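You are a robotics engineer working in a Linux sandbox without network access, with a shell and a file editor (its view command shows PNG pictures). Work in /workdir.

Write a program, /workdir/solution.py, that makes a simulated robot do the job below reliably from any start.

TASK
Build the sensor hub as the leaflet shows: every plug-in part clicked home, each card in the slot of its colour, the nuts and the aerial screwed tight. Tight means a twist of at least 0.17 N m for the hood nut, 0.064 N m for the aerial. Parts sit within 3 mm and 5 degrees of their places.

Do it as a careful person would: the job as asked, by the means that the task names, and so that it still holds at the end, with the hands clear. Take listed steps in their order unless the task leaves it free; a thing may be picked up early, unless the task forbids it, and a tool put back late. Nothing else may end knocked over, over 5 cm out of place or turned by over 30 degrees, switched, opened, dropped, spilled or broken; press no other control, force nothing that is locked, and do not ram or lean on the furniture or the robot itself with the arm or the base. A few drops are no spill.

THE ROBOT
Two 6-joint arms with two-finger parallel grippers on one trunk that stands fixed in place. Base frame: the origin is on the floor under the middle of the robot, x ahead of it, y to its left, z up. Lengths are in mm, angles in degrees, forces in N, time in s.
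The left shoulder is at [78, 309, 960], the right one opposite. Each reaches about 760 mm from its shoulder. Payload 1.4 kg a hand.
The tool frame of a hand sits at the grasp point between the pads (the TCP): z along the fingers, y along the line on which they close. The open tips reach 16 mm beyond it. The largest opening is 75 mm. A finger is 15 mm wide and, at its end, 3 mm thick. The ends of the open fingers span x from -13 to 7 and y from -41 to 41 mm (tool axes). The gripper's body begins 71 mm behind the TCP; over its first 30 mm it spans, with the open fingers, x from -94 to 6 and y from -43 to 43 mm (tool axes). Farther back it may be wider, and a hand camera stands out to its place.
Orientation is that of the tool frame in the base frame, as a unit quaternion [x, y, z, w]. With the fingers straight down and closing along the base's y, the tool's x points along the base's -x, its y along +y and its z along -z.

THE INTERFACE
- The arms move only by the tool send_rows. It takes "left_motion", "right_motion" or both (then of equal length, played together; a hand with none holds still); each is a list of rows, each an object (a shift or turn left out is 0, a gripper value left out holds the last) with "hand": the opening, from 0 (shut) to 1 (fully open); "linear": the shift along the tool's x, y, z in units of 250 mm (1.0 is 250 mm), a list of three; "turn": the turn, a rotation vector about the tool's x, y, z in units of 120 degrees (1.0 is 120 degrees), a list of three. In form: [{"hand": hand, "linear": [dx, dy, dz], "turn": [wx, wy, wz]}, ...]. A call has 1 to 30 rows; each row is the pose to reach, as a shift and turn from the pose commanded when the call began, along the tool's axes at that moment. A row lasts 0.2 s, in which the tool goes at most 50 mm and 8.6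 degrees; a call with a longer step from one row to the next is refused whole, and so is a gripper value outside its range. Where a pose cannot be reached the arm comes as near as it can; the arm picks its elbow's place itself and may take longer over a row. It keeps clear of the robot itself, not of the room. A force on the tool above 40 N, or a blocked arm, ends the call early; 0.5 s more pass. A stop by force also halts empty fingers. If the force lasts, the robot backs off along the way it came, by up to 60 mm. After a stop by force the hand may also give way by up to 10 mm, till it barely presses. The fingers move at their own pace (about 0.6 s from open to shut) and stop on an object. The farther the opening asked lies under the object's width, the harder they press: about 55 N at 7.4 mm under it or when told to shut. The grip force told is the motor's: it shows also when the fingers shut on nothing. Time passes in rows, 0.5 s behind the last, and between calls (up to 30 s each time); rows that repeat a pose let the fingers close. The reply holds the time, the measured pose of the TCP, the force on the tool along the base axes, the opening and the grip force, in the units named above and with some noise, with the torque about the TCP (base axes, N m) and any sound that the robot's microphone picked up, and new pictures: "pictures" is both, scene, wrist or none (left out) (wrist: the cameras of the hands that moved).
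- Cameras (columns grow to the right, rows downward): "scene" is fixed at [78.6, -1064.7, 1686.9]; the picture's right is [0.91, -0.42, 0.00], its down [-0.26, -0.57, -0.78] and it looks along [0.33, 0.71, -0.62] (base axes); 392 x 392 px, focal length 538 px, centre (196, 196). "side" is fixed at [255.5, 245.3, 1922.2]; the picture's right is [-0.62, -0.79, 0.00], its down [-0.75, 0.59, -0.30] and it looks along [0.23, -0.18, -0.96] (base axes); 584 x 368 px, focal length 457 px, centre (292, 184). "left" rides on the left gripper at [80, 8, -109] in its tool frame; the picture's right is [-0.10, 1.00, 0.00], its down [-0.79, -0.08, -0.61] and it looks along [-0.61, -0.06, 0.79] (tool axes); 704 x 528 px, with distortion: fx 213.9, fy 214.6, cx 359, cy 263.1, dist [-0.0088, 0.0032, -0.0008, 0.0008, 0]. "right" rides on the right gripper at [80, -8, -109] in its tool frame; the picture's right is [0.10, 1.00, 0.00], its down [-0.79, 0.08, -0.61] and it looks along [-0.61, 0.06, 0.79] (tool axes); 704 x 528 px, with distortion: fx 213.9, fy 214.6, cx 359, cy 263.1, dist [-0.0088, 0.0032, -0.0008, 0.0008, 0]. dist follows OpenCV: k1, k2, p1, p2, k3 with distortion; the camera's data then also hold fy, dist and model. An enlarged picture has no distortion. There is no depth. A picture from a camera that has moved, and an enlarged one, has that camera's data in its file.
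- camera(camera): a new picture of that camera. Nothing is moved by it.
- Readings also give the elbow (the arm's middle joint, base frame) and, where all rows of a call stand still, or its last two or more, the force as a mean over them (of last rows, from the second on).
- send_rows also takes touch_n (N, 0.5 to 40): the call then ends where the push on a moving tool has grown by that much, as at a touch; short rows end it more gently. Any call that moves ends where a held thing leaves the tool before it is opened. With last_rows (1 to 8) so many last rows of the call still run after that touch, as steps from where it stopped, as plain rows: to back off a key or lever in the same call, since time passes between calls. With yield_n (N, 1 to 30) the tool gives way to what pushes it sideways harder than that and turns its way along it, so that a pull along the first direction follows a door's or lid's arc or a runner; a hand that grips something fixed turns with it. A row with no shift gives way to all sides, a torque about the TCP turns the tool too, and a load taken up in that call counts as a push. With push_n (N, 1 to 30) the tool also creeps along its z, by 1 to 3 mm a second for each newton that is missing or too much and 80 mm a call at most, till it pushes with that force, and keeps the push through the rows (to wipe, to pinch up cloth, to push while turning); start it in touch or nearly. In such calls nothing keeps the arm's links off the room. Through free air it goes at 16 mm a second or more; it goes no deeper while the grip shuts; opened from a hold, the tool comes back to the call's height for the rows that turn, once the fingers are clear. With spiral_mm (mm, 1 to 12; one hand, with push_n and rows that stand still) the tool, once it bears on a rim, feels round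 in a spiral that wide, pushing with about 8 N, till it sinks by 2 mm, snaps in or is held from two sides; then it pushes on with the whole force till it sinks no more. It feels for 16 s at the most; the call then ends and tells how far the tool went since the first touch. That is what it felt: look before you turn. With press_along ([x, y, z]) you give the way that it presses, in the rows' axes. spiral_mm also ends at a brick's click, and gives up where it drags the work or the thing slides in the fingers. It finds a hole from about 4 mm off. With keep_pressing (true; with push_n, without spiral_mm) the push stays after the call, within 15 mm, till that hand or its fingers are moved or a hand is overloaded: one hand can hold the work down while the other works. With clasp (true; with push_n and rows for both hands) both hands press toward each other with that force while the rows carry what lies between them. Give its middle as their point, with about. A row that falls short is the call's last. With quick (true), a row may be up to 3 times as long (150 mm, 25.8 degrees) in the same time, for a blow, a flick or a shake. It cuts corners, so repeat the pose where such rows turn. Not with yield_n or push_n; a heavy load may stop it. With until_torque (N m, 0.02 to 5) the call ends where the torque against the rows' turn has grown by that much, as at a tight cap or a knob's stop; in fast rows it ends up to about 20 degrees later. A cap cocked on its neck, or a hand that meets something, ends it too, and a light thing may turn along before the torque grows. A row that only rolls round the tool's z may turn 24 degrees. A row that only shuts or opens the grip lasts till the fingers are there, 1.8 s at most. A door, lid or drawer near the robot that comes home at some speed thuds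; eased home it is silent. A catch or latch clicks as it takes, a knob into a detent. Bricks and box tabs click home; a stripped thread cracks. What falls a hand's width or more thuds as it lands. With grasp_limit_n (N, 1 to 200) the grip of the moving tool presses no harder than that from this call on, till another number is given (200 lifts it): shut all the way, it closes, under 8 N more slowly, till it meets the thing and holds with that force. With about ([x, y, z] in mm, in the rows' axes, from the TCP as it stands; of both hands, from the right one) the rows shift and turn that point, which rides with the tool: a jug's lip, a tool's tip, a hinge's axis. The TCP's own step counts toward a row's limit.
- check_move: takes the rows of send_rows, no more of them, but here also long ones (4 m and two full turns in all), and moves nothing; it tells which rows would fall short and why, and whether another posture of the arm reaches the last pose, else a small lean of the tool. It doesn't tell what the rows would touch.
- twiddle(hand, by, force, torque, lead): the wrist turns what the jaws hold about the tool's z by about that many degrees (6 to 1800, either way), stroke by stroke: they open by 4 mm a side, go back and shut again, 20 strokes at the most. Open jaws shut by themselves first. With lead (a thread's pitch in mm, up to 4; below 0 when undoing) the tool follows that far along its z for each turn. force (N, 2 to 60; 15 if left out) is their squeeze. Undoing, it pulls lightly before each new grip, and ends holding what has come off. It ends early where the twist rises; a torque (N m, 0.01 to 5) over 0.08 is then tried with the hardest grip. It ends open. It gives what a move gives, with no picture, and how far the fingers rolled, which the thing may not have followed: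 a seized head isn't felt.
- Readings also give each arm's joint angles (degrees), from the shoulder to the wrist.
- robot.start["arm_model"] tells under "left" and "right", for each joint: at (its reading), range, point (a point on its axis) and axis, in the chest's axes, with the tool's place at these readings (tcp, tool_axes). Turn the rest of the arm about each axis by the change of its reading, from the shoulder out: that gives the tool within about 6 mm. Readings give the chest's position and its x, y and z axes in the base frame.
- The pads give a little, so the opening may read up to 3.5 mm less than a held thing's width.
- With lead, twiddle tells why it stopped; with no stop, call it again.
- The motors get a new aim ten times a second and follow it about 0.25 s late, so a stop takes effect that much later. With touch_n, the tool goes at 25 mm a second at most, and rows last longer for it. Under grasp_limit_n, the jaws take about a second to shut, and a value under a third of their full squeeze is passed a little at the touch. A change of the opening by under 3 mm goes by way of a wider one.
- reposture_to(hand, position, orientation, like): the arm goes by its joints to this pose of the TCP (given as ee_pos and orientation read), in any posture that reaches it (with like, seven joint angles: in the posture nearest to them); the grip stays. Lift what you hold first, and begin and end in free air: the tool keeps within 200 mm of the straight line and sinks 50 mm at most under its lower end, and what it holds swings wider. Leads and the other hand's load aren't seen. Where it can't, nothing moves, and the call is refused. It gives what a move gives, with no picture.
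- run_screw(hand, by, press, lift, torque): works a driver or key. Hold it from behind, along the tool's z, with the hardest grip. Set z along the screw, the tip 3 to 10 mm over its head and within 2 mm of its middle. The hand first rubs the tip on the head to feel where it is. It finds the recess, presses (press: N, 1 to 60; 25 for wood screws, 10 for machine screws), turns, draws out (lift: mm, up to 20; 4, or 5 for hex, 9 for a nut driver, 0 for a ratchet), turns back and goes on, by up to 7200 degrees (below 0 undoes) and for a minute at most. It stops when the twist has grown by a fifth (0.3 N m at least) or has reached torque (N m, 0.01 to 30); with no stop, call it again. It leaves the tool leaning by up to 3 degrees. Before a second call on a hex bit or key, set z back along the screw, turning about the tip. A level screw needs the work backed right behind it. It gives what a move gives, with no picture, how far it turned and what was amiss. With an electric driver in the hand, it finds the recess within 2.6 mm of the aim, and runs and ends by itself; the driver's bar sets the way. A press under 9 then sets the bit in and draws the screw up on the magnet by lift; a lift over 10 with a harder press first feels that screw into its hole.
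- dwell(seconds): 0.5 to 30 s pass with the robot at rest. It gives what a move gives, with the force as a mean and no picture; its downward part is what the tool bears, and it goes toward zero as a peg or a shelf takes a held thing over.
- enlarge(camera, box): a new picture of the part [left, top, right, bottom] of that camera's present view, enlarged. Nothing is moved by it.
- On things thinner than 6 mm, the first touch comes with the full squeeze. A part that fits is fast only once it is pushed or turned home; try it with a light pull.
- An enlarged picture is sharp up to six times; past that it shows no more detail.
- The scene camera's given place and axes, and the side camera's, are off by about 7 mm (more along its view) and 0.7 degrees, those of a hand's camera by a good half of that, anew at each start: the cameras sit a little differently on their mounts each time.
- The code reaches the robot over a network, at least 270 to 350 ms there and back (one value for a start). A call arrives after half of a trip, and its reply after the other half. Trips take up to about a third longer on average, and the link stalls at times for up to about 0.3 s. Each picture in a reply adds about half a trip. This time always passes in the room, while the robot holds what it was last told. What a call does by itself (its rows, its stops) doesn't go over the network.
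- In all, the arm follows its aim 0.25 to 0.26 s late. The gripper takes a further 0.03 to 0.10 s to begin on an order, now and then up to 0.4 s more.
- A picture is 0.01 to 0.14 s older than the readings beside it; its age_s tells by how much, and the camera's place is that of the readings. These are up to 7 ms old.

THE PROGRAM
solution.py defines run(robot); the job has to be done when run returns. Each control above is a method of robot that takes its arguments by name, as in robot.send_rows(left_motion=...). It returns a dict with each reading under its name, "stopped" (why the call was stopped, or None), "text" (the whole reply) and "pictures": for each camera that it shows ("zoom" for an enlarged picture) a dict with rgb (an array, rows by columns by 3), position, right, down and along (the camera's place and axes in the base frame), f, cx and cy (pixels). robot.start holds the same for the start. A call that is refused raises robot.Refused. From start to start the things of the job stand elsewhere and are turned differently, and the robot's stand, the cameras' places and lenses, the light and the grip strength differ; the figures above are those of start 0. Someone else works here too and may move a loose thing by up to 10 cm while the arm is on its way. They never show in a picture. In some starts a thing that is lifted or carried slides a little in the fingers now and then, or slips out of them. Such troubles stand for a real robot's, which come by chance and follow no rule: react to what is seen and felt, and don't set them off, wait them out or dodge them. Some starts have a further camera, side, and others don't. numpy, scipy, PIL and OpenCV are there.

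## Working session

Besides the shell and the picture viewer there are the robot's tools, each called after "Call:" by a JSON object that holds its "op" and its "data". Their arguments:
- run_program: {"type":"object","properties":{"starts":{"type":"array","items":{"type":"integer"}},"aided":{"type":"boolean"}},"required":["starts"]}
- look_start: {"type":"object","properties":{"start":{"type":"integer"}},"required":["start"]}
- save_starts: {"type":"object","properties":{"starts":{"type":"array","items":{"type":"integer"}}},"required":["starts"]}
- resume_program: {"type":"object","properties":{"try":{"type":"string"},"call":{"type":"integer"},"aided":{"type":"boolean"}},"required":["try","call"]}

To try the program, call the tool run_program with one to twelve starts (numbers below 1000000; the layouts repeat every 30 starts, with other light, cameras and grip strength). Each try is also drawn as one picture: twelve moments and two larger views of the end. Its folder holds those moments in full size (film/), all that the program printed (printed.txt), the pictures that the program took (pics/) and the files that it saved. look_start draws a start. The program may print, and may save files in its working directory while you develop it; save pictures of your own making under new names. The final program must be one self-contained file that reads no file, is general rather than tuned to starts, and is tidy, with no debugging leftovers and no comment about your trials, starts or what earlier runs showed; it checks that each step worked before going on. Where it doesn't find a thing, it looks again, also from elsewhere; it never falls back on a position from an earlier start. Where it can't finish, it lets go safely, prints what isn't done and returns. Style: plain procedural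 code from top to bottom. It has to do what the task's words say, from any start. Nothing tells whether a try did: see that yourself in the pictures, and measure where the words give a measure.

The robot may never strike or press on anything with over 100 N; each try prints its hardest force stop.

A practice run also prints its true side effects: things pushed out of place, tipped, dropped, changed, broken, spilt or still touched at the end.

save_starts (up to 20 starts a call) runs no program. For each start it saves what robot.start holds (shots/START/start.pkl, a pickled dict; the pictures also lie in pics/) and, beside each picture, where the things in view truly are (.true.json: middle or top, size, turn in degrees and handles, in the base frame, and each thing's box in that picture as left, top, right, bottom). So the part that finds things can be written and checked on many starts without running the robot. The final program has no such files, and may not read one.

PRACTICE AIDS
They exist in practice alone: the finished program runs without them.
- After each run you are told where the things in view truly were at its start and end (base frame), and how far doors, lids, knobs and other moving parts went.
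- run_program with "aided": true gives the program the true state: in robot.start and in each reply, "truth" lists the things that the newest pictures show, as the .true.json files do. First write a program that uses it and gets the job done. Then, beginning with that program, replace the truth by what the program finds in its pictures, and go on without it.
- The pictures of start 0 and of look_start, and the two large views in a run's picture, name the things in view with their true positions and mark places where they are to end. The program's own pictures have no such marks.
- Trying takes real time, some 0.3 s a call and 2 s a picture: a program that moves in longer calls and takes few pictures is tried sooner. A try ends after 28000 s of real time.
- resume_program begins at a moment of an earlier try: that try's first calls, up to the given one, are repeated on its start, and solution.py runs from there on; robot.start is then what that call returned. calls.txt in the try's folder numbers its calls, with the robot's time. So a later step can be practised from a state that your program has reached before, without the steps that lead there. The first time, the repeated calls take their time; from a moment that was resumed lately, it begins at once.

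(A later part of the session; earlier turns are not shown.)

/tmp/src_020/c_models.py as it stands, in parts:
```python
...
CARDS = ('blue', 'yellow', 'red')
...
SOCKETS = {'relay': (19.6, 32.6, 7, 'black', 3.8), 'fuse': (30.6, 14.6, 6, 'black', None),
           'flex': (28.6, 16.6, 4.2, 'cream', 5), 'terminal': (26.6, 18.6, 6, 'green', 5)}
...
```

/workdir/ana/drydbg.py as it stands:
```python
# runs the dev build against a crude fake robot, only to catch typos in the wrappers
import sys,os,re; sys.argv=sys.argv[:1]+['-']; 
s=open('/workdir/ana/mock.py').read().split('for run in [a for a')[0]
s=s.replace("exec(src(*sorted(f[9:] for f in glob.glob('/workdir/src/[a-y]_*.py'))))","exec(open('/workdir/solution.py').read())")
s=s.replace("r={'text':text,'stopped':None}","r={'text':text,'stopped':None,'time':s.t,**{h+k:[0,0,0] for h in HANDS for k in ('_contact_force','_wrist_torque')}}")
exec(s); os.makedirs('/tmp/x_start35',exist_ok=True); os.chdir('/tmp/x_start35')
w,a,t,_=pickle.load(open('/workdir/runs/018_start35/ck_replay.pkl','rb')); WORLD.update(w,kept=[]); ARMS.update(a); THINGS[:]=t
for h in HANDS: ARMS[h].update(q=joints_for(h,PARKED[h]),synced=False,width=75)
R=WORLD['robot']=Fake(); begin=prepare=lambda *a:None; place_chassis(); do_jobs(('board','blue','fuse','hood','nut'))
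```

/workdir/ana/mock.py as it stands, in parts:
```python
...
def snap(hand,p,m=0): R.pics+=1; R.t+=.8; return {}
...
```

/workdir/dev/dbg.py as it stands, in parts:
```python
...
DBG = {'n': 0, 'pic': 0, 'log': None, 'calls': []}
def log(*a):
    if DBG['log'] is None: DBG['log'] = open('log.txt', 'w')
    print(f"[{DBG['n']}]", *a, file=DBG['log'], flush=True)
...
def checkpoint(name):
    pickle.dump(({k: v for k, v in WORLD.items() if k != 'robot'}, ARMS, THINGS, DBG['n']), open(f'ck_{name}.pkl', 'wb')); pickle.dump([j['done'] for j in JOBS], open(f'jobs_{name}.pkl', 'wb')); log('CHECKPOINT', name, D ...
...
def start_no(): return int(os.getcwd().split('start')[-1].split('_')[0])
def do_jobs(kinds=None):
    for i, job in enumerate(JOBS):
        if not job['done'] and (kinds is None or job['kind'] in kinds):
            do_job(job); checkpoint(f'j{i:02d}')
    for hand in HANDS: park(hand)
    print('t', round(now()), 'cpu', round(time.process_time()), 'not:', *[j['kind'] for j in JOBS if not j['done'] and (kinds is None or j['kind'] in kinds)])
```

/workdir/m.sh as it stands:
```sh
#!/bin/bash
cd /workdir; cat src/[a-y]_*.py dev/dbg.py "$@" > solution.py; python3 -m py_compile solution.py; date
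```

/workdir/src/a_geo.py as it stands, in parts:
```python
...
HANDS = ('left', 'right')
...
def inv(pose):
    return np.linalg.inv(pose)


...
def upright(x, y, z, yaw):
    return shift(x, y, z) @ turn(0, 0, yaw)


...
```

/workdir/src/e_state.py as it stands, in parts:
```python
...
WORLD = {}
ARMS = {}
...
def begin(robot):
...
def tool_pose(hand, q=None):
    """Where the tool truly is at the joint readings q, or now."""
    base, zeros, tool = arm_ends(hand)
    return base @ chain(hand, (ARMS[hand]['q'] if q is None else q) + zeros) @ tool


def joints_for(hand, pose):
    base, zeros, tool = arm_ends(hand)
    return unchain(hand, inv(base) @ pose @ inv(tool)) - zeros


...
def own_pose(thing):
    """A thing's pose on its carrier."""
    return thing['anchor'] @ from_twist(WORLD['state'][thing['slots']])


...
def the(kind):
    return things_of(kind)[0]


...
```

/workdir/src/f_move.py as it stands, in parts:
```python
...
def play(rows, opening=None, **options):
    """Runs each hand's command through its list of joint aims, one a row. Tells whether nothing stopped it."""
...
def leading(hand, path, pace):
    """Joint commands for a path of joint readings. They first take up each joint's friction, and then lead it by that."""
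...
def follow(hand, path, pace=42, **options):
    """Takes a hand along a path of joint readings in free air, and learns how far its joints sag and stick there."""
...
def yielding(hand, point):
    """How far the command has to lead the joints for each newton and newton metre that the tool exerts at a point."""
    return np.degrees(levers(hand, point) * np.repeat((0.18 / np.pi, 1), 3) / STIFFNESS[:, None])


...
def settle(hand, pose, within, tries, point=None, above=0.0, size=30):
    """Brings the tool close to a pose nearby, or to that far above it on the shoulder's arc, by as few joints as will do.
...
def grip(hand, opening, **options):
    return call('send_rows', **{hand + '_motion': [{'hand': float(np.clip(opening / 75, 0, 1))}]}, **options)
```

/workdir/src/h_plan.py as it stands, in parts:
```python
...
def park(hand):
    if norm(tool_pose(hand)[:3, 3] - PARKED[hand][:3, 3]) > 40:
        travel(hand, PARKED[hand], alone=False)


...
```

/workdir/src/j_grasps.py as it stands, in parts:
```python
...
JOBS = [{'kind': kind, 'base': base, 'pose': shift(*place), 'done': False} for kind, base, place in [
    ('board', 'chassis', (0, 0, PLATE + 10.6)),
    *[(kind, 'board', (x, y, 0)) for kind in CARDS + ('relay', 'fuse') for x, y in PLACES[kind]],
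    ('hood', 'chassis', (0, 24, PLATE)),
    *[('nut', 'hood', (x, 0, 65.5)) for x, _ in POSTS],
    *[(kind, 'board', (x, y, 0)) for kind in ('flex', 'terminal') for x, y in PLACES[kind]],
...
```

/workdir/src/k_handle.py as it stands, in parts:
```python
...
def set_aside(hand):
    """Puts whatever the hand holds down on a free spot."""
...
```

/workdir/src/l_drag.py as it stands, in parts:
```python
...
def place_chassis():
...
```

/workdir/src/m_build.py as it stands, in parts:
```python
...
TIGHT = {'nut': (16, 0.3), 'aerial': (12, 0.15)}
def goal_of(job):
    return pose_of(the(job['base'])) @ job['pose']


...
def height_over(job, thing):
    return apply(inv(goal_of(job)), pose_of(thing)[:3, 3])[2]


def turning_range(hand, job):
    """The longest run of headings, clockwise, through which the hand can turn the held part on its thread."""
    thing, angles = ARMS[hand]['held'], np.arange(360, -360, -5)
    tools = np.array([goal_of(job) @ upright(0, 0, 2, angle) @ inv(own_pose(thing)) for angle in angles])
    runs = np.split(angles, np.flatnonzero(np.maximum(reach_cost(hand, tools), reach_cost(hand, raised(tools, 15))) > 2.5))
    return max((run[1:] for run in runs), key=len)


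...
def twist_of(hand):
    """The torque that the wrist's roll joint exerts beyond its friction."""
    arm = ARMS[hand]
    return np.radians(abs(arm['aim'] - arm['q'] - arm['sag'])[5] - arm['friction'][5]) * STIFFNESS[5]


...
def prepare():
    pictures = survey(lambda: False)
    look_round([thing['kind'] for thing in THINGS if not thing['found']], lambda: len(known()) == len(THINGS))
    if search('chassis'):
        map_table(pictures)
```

```bash
cd /workdir; cat src/i_find.py
```

```text
# ---------------------------------------------------------------- finding the things

# Per material: the range of hue (degrees), of saturation, and of brightness against the table's.
LOOKS = {'pcb': (135, 175, 0.3, 1, 0.1, 3), 'hood': (195, 235, 0.3, 1, 0.1, 3), 'gold': (33, 58, 0.45, 1, 0.35, 3),
         'blue': (200, 235, 0.4, 1, 0.25, 3), 'yellow': (33, 62, 0.27, 1, 0.45, 3), 'red': (-18, 10, 0.25, 1, 0.25, 3),
         'orange': (11, 36, 0.45, 1, 0.35, 3), 'purple': (-105, -60, 0.25, 1, 0.2, 3), 'green': (100, 148, 0.28, 1, 0.25, 3),
         'cream': (25, 70, 0.11, 0.45, 0.55, 3), 'black': (-180, 360, 0, 0.45, 0, 0.6)}
MAIN = {'board': 'pcb', 'hood': 'hood', 'relay': 'orange', 'fuse': 'purple', 'terminal': 'green', 'flex': 'cream',
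        'aerial': 'black', 'nut': 'black', **{colour: colour for colour in CARDS}}
BIG = ('chassis', 'board', 'hood')
RAISED = {'board': 5, 'aerial': 3}
WIDE = (152, 0, 566, 310.5)
SURVEY = [(480, 50, 960, -15, 24), (330, 50, 975, -20, 2), (350, 260, 975, -5, -2), (530, 270, 960, -5, 22),
          (500, 470, 960, 10, 20), (350, 490, 975, 15, 1)]
SECOND_SURVEY = [(430, -40, 980, -50, 15), (300, 130, 960, 30, -10), (330, 400, 960, -40, -5), (560, 130, 920, 10, 35),
                 (580, 380, 920, -25, 35), (330, 600, 960, -10, 0)]
GRID = np.stack(np.meshgrid(np.arange(150, 950, 4.0), np.arange(-800, 800, 4.0), [TABLE], indexing='ij'), -1)[:, :, 0]


def resting_poses(kind):
    """The ways in which a thing can rest on the table, upright first."""
    turns = [turn(0, 0, 0)]
    if kind in CARDS:
        turns += [turn(0, side * angle, 0) for angle in (81, 62, 40, 100, 135) for side in (-1, 1)] + [turn(180, 0, 0)]
    elif kind in ('nut', 'aerial'):
        turns += [turn(0, 90, 0)]
    elif kind in SOCKETS:
        turns += [turn(0, 90, 0), turn(0, -90, 0), turn(-90, 0, 0), turn(90, 0, 0), turn(180, 0, 0)]
    return [shift(0, 0, TABLE - apply(pose, CORNERS[kind])[:, 2].min()) @ pose @ shift(*-MIDDLES[kind][:2], 0) for pose in turns]


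def on_level(picture, pixels, height, view=None):
    """Where the rays through the pixels meet a level plane."""
    camera = camera_pose(picture['hand'], picture['q']) if view is None else inv(view)
    ray = rays(picture, pixels) @ camera[:3, :3].T
    return camera[:3, 3] + ray * (height - camera[2, 3]) / np.minimum(ray[..., 2:], -0.05)


def pixels_of(picture, points):
    return project(picture, apply(inv(camera_pose(picture['hand'], picture['q'])), points))


def hues(picture):
    """Hue, saturation and brightness, with the table's colour taken as a grey of brightness 1."""
    image = cv2.GaussianBlur(np.asarray(picture['rgb'], np.float32), (0, 0), 0.8)
    spots = pixels_of(picture, GRID[55:150:2, 90:330:2])
    inside = in_frame(picture, spots)
    table = np.median(sample(image, spots)[inside] if inside.sum() > 20 else image.reshape(-1, 3), 0)
    return cv2.cvtColor(image / table.astype(np.float32), cv2.COLOR_RGB2HSV)


def blobs(colours, material):
    """The convex hulls of the patches that have a material's colour."""
    low, high, pale, deep, dark, light = LOOKS[material]
    hue, saturation, brightness = np.moveaxis(colours, -1, 0)
    mask = ((hue - low) % 360 < high - low) & (saturation >= pale) & (saturation <= deep) & (brightness > dark) & (brightness < light)
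    mask = cv2.morphologyEx(mask.astype(np.uint8), cv2.MORPH_OPEN, np.ones((2, 2), np.uint8))
    mask = cv2.morphologyEx(mask, cv2.MORPH_CLOSE, np.ones((3, 3), np.uint8))
    return [cv2.convexHull(c).astype(np.float32)[:, 0] for c in cv2.findContours(mask, cv2.RETR_EXTERNAL, cv2.CHAIN_APPROX_SIMPLE)[0]
            if cv2.contourArea(c) > 12]


def centroid(polygon):
    moments = cv2.moments(polygon)
    return vec(moments['m10'], moments['m01']) / max(moments['m00'], 1e-6)


def stands_free(colours, hull):
    """Whether mostly bare table lies round a patch."""
    middle = centroid(hull)
    ring = np.concatenate([np.linspace(a, b, int(norm(a - b) / 2) + 1) for a, b in zip(hull, np.roll(hull, 1, 0))])
    _, saturation, brightness = sample(colours, (ring + 6 * unit(ring - middle))[None])[0].T
    return ((saturation < 0.1) & (brightness > 0.6)).mean() > 0.4


def covering(picture, view, points, pose, hull):
    """Shifts a pose on its level till its points' outline lies on a patch. Gives how well they overlap, and the pose."""
    height, width = picture['rgb'].shape[:2]
    border, area = np.float32([(0, 0), (width, 0), (width, height), (0, height)]), cv2.contourArea(hull)
    middle = apply(pose, points.mean(0))
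    target = on_level(picture, centroid(hull), middle[2], view)
    pose = shift(*target - middle) @ pose
    for _ in range(3):
        drawn = cv2.convexHull(project(picture, apply(view @ pose, points)).astype(np.float32))
        shown, part = cv2.intersectConvexConvex(drawn, border)
        if shown < 0.6 * cv2.contourArea(drawn) or not 0.3 < shown / area < 3:
            return -1 * (not 0.15 < shown / area < 6), pose
        pose = shift(*target - on_level(picture, centroid(part), middle[2], view)) @ pose
    common = cv2.intersectConvexConvex(part, hull)[0]
    return common / (area + shown - common), pose


def silhouette_poses(picture, kind, hull):
    """The resting poses in which a thing's main colour best covers a patch."""
    points = np.concatenate([body['points'] for body in SHAPES[kind] if MATERIALS[body['material']] == MAIN[kind]])
    view, options = inv(camera_pose(picture['hand'], picture['q'])), []
    for number, rest in enumerate(resting_poses(kind)):
        rest = shift(0, 0, RAISED.get(kind, 0)) @ rest
        if covering(picture, view, points, rest, hull)[0] >= 0:
            yaws = range(0, 1 if kind in ('nut', 'aerial') and number == 0 else 360, 12)
            ranked = [covering(picture, view, points, turn(0, 0, yaw) @ rest, hull) for yaw in yaws]
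            peaks = maximum_filter1d([overlap for overlap, _ in ranked], 5, mode='wrap')
            options += [(overlap + 0.15 * (number == 0 and kind not in CARDS), overlap, pose)
                        for (overlap, pose), peak in zip(ranked, peaks) if overlap == peak > 0.55]
    options = [option[1:] for option in sorted(options, key=lambda option: -option[0])[:12]]
    if kind in CARDS:
        for step in (12, 12, 8, 8, 4, 4):
            tips = [shift(*MIDDLES[kind]) @ turn(*step * way) @ shift(*-MIDDLES[kind]) for way in np.vstack([np.eye(3), -np.eye(3)])]
            options = [max([option] + [covering(picture, view, points, option[1] @ tip, hull) for tip in tips], key=first) for option in options]
    return [pose for _, pose in options]


def standoff_poses(picture, colours):
    """The chassis's poses that put most of its brass standoffs on brass-coloured spots."""
    spots = np.array([on_level(picture, centroid(hull), TABLE + PLATE + 5)[:2] @ (1, 1j) for hull in blobs(colours, 'gold')
                      if cv2.contourArea(hull) < 500])
    pattern, options = np.array(STANDOFFS) @ (1, 1j), []
    for (a, b), (c, d) in itertools.product(itertools.combinations(spots, 2), itertools.permutations(pattern, 2)):
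        if abs(c - d) > 100 and abs(abs(a - b) / abs(c - d) - 1) < 0.12:
            rate = (b - a) / (d - c)
            misses = np.abs((a + rate * (pattern - c))[:, None] - spots).min(1)
            middle = a - rate * c
            options.append((np.clip(misses, 0, 12).sum(), upright(middle.real, middle.imag, TABLE, np.degrees(np.angle(rate)))))
    best = [pose for miss, pose in sorted(options, key=first)[:1] if miss < 42]
    return best + [pose @ turn(0, 0, 180) for pose in best]


def slot_poses(picture, colours):
    """The board's poses that put its blue, yellow and red slots on a row of patches of these colours."""
    spots = [[on_level(picture, centroid(hull), TABLE + 14)[:2] @ (1, 1j) for hull in blobs(colours, colour)
              if cv2.contourArea(hull) > 200] for colour in CARDS]
    rows = [(abs(abs(red - blue) - 56) + abs(blue + red - 2 * yellow), (blue + yellow + red) / 3, red - blue)
            for blue, yellow, red in itertools.product(*spots)]
    return [upright(middle.real, middle.imag, TABLE + 12, np.degrees(np.angle(way)) + extra) @ inv(shift(*PLACES['yellow'][0], 0))
            for miss, middle, way in sorted(rows, key=first)[:1] if miss < 25 for extra in (0, -8, 8)]


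def looseness(kind):
    """How far a thing that rests somewhere may be from one of its resting poses."""
    return vec(10, 10, 4, 10, 10, 10) if kind in CARDS + ('board',) else vec(10, 10, 2, 2, 2, 10) if kind == 'aerial' \
        else vec(10, 10, 0.4, 0.3, 0.3, 10)


def best_match(picture, thing, poses):
    """Fits a thing to a picture from each of the poses. Gives the best fit's score, its pose as seen, and where it began."""
    kind, others, fits = thing['kind'], scenery(picture, thing), [(0, None, None)]
    camera, rates = linearised(lambda: camera_pose(picture['hand'], picture['q']), SLOTS[picture['hand']])
    doubt = np.sqrt(np.diag(rates @ WORLD['spread'] @ rates.T))
    slack = np.hypot(looseness(kind), vec(0, 0, 3 + doubt[:3].max(), *[1.5 + doubt[3:].max()] * 2, 0))
    for pose in poses:
        axes, guess = np.kron(np.eye(2), pose[:3, :3]), inv(camera) @ pose
        search = (20 if kind in BIG else 8) * picture['f'] / guess[2, 3]
        seen, share, _, _ = fit(picture, SHAPES[kind], guess, axes.T @ np.diag(slack ** 2) @ axes, others, search)
        fits.append((support(picture, SHAPES[kind], seen, others) * (share > 0.6), seen, pose))
    return max(fits, key=first)


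def recognise(picture, thing, poses):
    """Adopts the best of the fits from these poses, if it is a good one. A plug or nut is tried standing first."""
    kind = thing['kind']
    standing = [pose for pose in poses if lean_of(pose) < 1 or kind in CARDS]
    score, seen, rest = best_match(picture, thing, standing)
    if score < 12 and len(standing) < len(poses) and 'bench' in WORLD:
        lying = best_match(picture, thing, [pose for pose in poses if lean_of(pose) >= 1])
        score, seen, rest = lying if lying[0] > 1.5 * max(score, 10) else (score, seen, rest)
    if score < 8:
        return False
    if thing['found']:
        return register(picture, thing, 0.6, 40, seen)
    pose = camera_pose(picture['hand'], picture['q']) @ seen
    middle = apply(pose, MIDDLES[kind])
    if kind not in CARDS + ('board',):
        pose = upright(*middle, yaw_of(pose @ inv(rest))) @ shift(*-apply(rest, MIDDLES[kind])) @ rest
    level = middle[2] + TABLE + RAISED.get(kind, 0) - apply(pose, CORNERS[kind])[:, 2].min()
    pose = shift(*on_level(picture, pixels_of(picture, middle), level) - middle) @ pose
    if any(norm(apply(pose, MIDDLES[kind]) - place_of(other)) < 20 for other in things_of(kind) if other['found']):
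        return False
    set_pose(thing, pose, looseness(kind) * (3, 3, 1, 1, 1, 1))
    thing['found'] = register(picture, thing, 0.6, 30, seen)
    return thing['found']


def corners_of(thing):
    return apply(pose_of(thing), CORNERS[thing['kind']])


def big_poses(picture, colours, kind):
    if kind == 'chassis':
        return standoff_poses(picture, colours)
    hulls = sorted(blobs(colours, MAIN[kind]), key=cv2.contourArea)[-2:]
    return slot_poses(picture, colours) * (kind == 'board') + [pose for hull in hulls for pose in silhouette_poses(picture, kind, hull)[:4]]


def shows_bare(picture, colours, thing):
    """Whether a picture shows nothing but bare table where a thing should be."""
    pixels = pixels_of(picture, place_of(thing) + 7 * np.array(list(itertools.product((-1, 0, 1), repeat=3))))
    _, saturation, brightness = sample(colours, pixels[None])[0].T
    return (in_frame(picture, pixels) & (saturation < 0.08) & (np.abs(brightness - 1) < 0.25)).all()


def discover(hand):
    """Looks over what the hand's camera sees, and takes a closer look at whatever may be a missing thing."""
    picture = enlarged(hand, WIDE)
    colours = hues(picture)
    for thing in sorted(things_of(*BIG), key=lambda thing: not thing['found']):
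        if not thing['found'] or (in_frame(picture, pixels_of(picture, corners_of(thing))).mean() > 0.7
                                  and not register(picture, thing, 0.65, 30) and not thing['hand']):
            recognise(picture, thing, big_poses(picture, colours, thing['kind']))
    if the('chassis')['found']:
        WORLD.setdefault('back', place_of(the('chassis'))[0] + 240)
    for thing in known():
        if thing['kind'] not in BIG and not thing['home'] and not thing['hand'] and shows_bare(picture, colours, thing):
            lose(thing)
    for kind in [kind for kind in MAIN if kind not in BIG]:
        for hull in blobs(colours, MAIN[kind]):
            missing = [thing for thing in things_of(kind) if not thing['found']]
            place = on_level(picture, centroid(hull), TABLE + (6 if kind in CARDS + ('flex',) else MIDDLES[kind][2]))
            if (missing and place[0] < WORLD.get('back', 750) and in_frame(picture, hull).all() and stands_free(colours, hull)
                    and all(norm((place_of(other) - place)[:2]) > 14 for other in known() if other['kind'] not in BIG)
                    and np.isinf(cast(picture, scenery(picture), centroid(hull)[None])[0][0])
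                    and (poses := silhouette_poses(picture, kind, hull))
                    and not recognise(snap(hand, apply(poses[0], CORNERS[kind]), 15), missing[0], poses)):
                WORLD['suspects'].append((kind, place))
    return picture


def confirm(hand, thing):
    """Takes a close look at a loose thing, to see that it is still there and which way round. Else it counts as lost."""
    picture, pose, middle = snap(hand, corners_of(thing), 18), pose_of(thing), shift(*MIDDLES[thing['kind']])
    score, seen, _ = best_match(picture, thing, [pose])
    if thing['kind'] not in SYMMETRY:
        rival, turned, other = best_match(picture, thing, [pose @ middle @ turn(0, 0, 180) @ inv(middle)])
        if rival > max(1.05 * score + 2, 8):
            set_pose(thing, other, looseness(thing['kind']))
            score, seen = rival, turned
    if score > 5 and not register(picture, thing, 0.55, 25, seen):
        loosen(thing, looseness(thing['kind']))
        score *= register(picture, thing, 0.55, 40, seen)
    if score <= 5:
        lose(thing)
    return thing['found']


def lose(thing):
    WORLD['suspects'].append((thing['kind'], place_of(thing)))
    if thing['hand']:
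        ARMS[thing['hand']].update(held=None, sag=np.zeros(6))
    thing.update(found=False, hand=None, home=False)


def survey(done, views=SURVEY):
    """Looks over the bench from one place after another, until done() holds. Gives the pictures."""
    pictures = []
    for hand, side in SIDE.items():
        for number, (x, y, z, yaw, tilt) in enumerate(views):
            if ARMS[hand]['held'] is None and not done():
                travel(hand, shift(x, side * y, z) @ pointing(side * yaw, tilt), 25 if number == 2 else 75)
                if number in (1, 2):
                    find_fingers(hand)
                pictures.append(discover(hand))
    return pictures


def look_round(kinds, done):
    """Looks from two sides at the places where things of these kinds were last seen or may have been glimpsed."""
    suspects, visited = [place for kind, place in WORLD['suspects'][::-1] if kind in kinds], []
    WORLD['suspects'] = [suspect for suspect in WORLD['suspects'] if suspect[0] not in kinds]
    for place in suspects:
        if len(visited) < 4 and all(norm((place - other)[:2]) > 60 for other in visited):
            visited.append(place)
            hand = 'left' if place[1] > 0 else 'right'
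            outward = np.degrees(np.arctan2(*(place - shoulder(hand)[:3, 3])[1::-1]))
            for aside in (-35, 35):
                pose = None if done() or ARMS[hand]['held'] else viewpoint(hand, vec(*place[:2], TABLE), 290, 25, outward + aside)
                if pose is not None:
                    travel(hand, pose, 75)
                    discover(hand)


def search(kind):
    """Looks for a loose thing of a kind, from more and more places. Tells whether one is known then."""
    def done():
        return any(thing['found'] and not thing['home'] for thing in things_of(kind))
    for views in ([], SURVEY, SECOND_SURVEY):
        survey(done, views)
        look_round([kind], done)
    return done()


# ---------------------------------------------------------------- room on the bench

def cells_of(points):
    cells = np.rint((points[..., :2] - GRID[0, 0, :2]) / 4).astype(int)
    return np.clip(cells[..., 0], 0, GRID.shape[0] - 1), np.clip(cells[..., 1], 0, GRID.shape[1] - 1)


def footprints(outlines):
    """The cells of the grid that lie under any of some sets of points."""
    mask = np.zeros(GRID.shape[:2], np.uint8)
    for points in outlines:
        cv2.fillConvexPoly(mask, cv2.convexHull(np.stack(cells_of(points)[::-1], 1).astype(np.int32)), 1)
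    return mask > 0


def distance_from(mask):
    return 4 * cv2.distanceTransform((~mask).astype(np.uint8), cv2.DIST_L2, 5)


def map_table(pictures):
    """Finds the cells of the grid where the bench would be bare, were all parts taken away."""
    bare, busy = np.zeros((2,) + GRID.shape[:2])
    for picture in pictures:
        colours, pixels = hues(picture), pixels_of(picture, GRID)
        light = cv2.GaussianBlur(np.log(colours[..., 2] + 0.05), (0, 0), 0.8)
        edges = cv2.morphologyEx(light, cv2.MORPH_GRADIENT, np.ones((3, 3), np.uint8))
        odd = cv2.dilate(((edges > 0.09) | (colours[..., 1] > 0.15) | (colours[..., 2] < 0.5)).astype(np.uint8), np.ones((3, 3), np.uint8))
        hidden = np.zeros(odd.shape, np.uint8)
        for shape, pose in scenery(picture):
            for body in shape:
                corners = apply(pose, body['points'])
                if corners[:, 2].min() > 5:
                    cv2.fillConvexPoly(hidden, cv2.convexHull(project(picture, corners).astype(np.int32)), 1)
        seen = in_frame(picture, pixels) & (sample(cv2.dilate(hidden, np.ones((19, 19), np.uint8)), pixels) == 0)
        bare += seen & (sample(odd, pixels) == 0)
        busy += seen & (sample(odd, pixels) > 0)
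    parts = distance_from(footprints(corners_of(thing) for thing in known() if thing['kind'] not in RAISED))
    hub = distance_from(footprints(corners_of(thing) for thing in known() if thing['kind'] in ('chassis', 'hood')))
    free = (bare > 1.5 * busy) | ((parts < 35) & (busy == 0)) | (hub < 10)
    _, labels, sizes, _ = cv2.connectedComponentsWithStats((~free).astype(np.uint8))
    free |= (sizes[labels, cv2.CC_STAT_AREA] < 70) & (parts < 45)
    for thing in known():
        if thing['kind'] in RAISED:
            free &= distance_from(footprints([corners_of(thing)])) > (12 if thing['kind'] == 'board' else 28)
    labels = cv2.connectedComponents((distance_from(~free) > 6).astype(np.uint8), connectivity=4)[1]
    WORLD['bench'] = distance_from(labels == np.bincount(labels[(hub < 100) & (labels > 0)]).argmax()) < 6
```

```bash
cd /workdir; export OMP_NUM_THREADS=1 OPENBLAS_NUM_THREADS=1
cat > src/n_main.py <<'E'


def attempt(step, *arguments):
    """Runs a step. If the robot refuses a call in it, the hands put down what they hold."""
    for action in (lambda: step(*arguments), clear_hands):
        try:
            return action()
        except WORLD['robot'].Refused as refusal:
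            print('Refused:', refusal)
            for arm in ARMS.values():
                arm['synced'] = False


def clear_hands():
    for hand in HANDS:
        set_aside(hand)
    for hand in HANDS:
        park(hand)


def run(robot):
    begin(robot)
    attempt(prepare)
    if the('chassis')['found']:
        attempt(place_chassis)
        for job in JOBS:
            attempt(do_job, job)
    attempt(clear_hands)
    undone = [job['kind'] for job in JOBS if not job['done']]
    print('Not done: ' + ', '.join(undone) if undone else 'The hub is built.')
E
cat > dev/t9.py <<'E'
def screw_home(hand, job):
    thing, (squeeze, wanted), point = ARMS[hand]['held'], TIGHT[job['kind']], goal_of(job)[:3, 3]
    angles, hold, width = turning_range(hand, job), inv(own_pose(thing)), ARMS[hand]['width']
    log('SCREW range', angles[[0, -1]], 'h', height_over(job, thing), 'q', ARMS[hand]['q'].round(), 'w', width)
    angles = np.linspace(angles[0], angles[-1], len(angles) // 4 + 2)
    def stroke(height):
        return [joints_for(hand, goal_of(job) @ upright(0, 0, height, angle) @ hold) for angle in angles]
    height, tight = height_over(job, thing), 0
    first_nut = job['kind'] == 'nut' and not any(j['done'] for j in JOBS if j['kind'] == 'nut')
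    forces = [squeeze] * (int(3000 / np.ptp(angles)) + 2); n0 = len(forces)
    if not first_nut: forces += [8, 12, 16, 22, 30, 40, 200]
    i = 0; since = len(WORLD['heard'])
    while i < len(forces):
        grip(hand, 0, grasp_limit_n=forces[i])
        log('  gripped', ARMS[hand]['width'], DBG['r'][hand + '_grasp_force'], 'off', (tool_pose(hand) @ inv(hold))[:3, 3].round(1) - point.round(1))
        if abs(ARMS[hand]['width'] - width) > 4: break
        aims = leading(hand, stroke(height), 130)
        play({hand: aims[:1] + list(aims[1:] - 1.5 * yielding(hand, point)[:, 2])}, quick=True)
        log('stroke', i, forces[i], 'off', (tool_pose(hand) @ inv(hold))[:3, 3].round(1) - point.round(1)); t = twist_of(hand); tight = (tight + 1) * (t > 0.6 * wanted)
        i = max(i + 1, n0 * (tight >= 3))
        height = 1.5
        grip(hand, width + 26)
        snap(hand, point + (0, 0, 10), 25)
        if 'crack' in WORLD['heard'][since:] or i >= len(forces): break
        follow(hand, stroke(9)[::-1], 130, quick=True)
        settle(hand, tool_pose(hand, stroke(height)[0]), 1.5, 3)
    grip(hand, width + 10, grasp_limit_n=200)
    return True
def main(robot):
    n = start_no(); DBG['cap'] = 1000
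    begin(robot); log(os.getcwd()); prepare(); checkpoint('survey')
    place_chassis(); checkpoint('placed')
    do_jobs(('hood', 'nut', 'aerial') if n >= 120 else ('board',) + CARDS if n % 2 else ('board',) + tuple(SOCKETS))
E
./m.sh dev/t9.py; sed -i 's/do_jobs((.board.,.blue.,.fuse.,.hood.,.nut.))/do_jobs(("board","blue","fuse","hood"))/' ana/drydbg.py; time python3 ana/drydbg.py 2>&1 | tail -5; tail -5 /tmp/x_start35/log.txt | cut -c1-200
```

```text
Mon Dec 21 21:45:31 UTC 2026
t 409 cpu 30 not:
[153] t395   enter -> hood True [ 0. -0.  0. -0. -0.  0.]
[153] t395   lies_home -> True [ 0. -0.  0. -0. -0.  0.]
[155] t400 set_aside None
[155] t400   do_job -> hood DONE=True cpu 30
[155] CHECKPOINT j09 155
real	0m30.385s
user	0m30.057s
sys	0m0.236s
```

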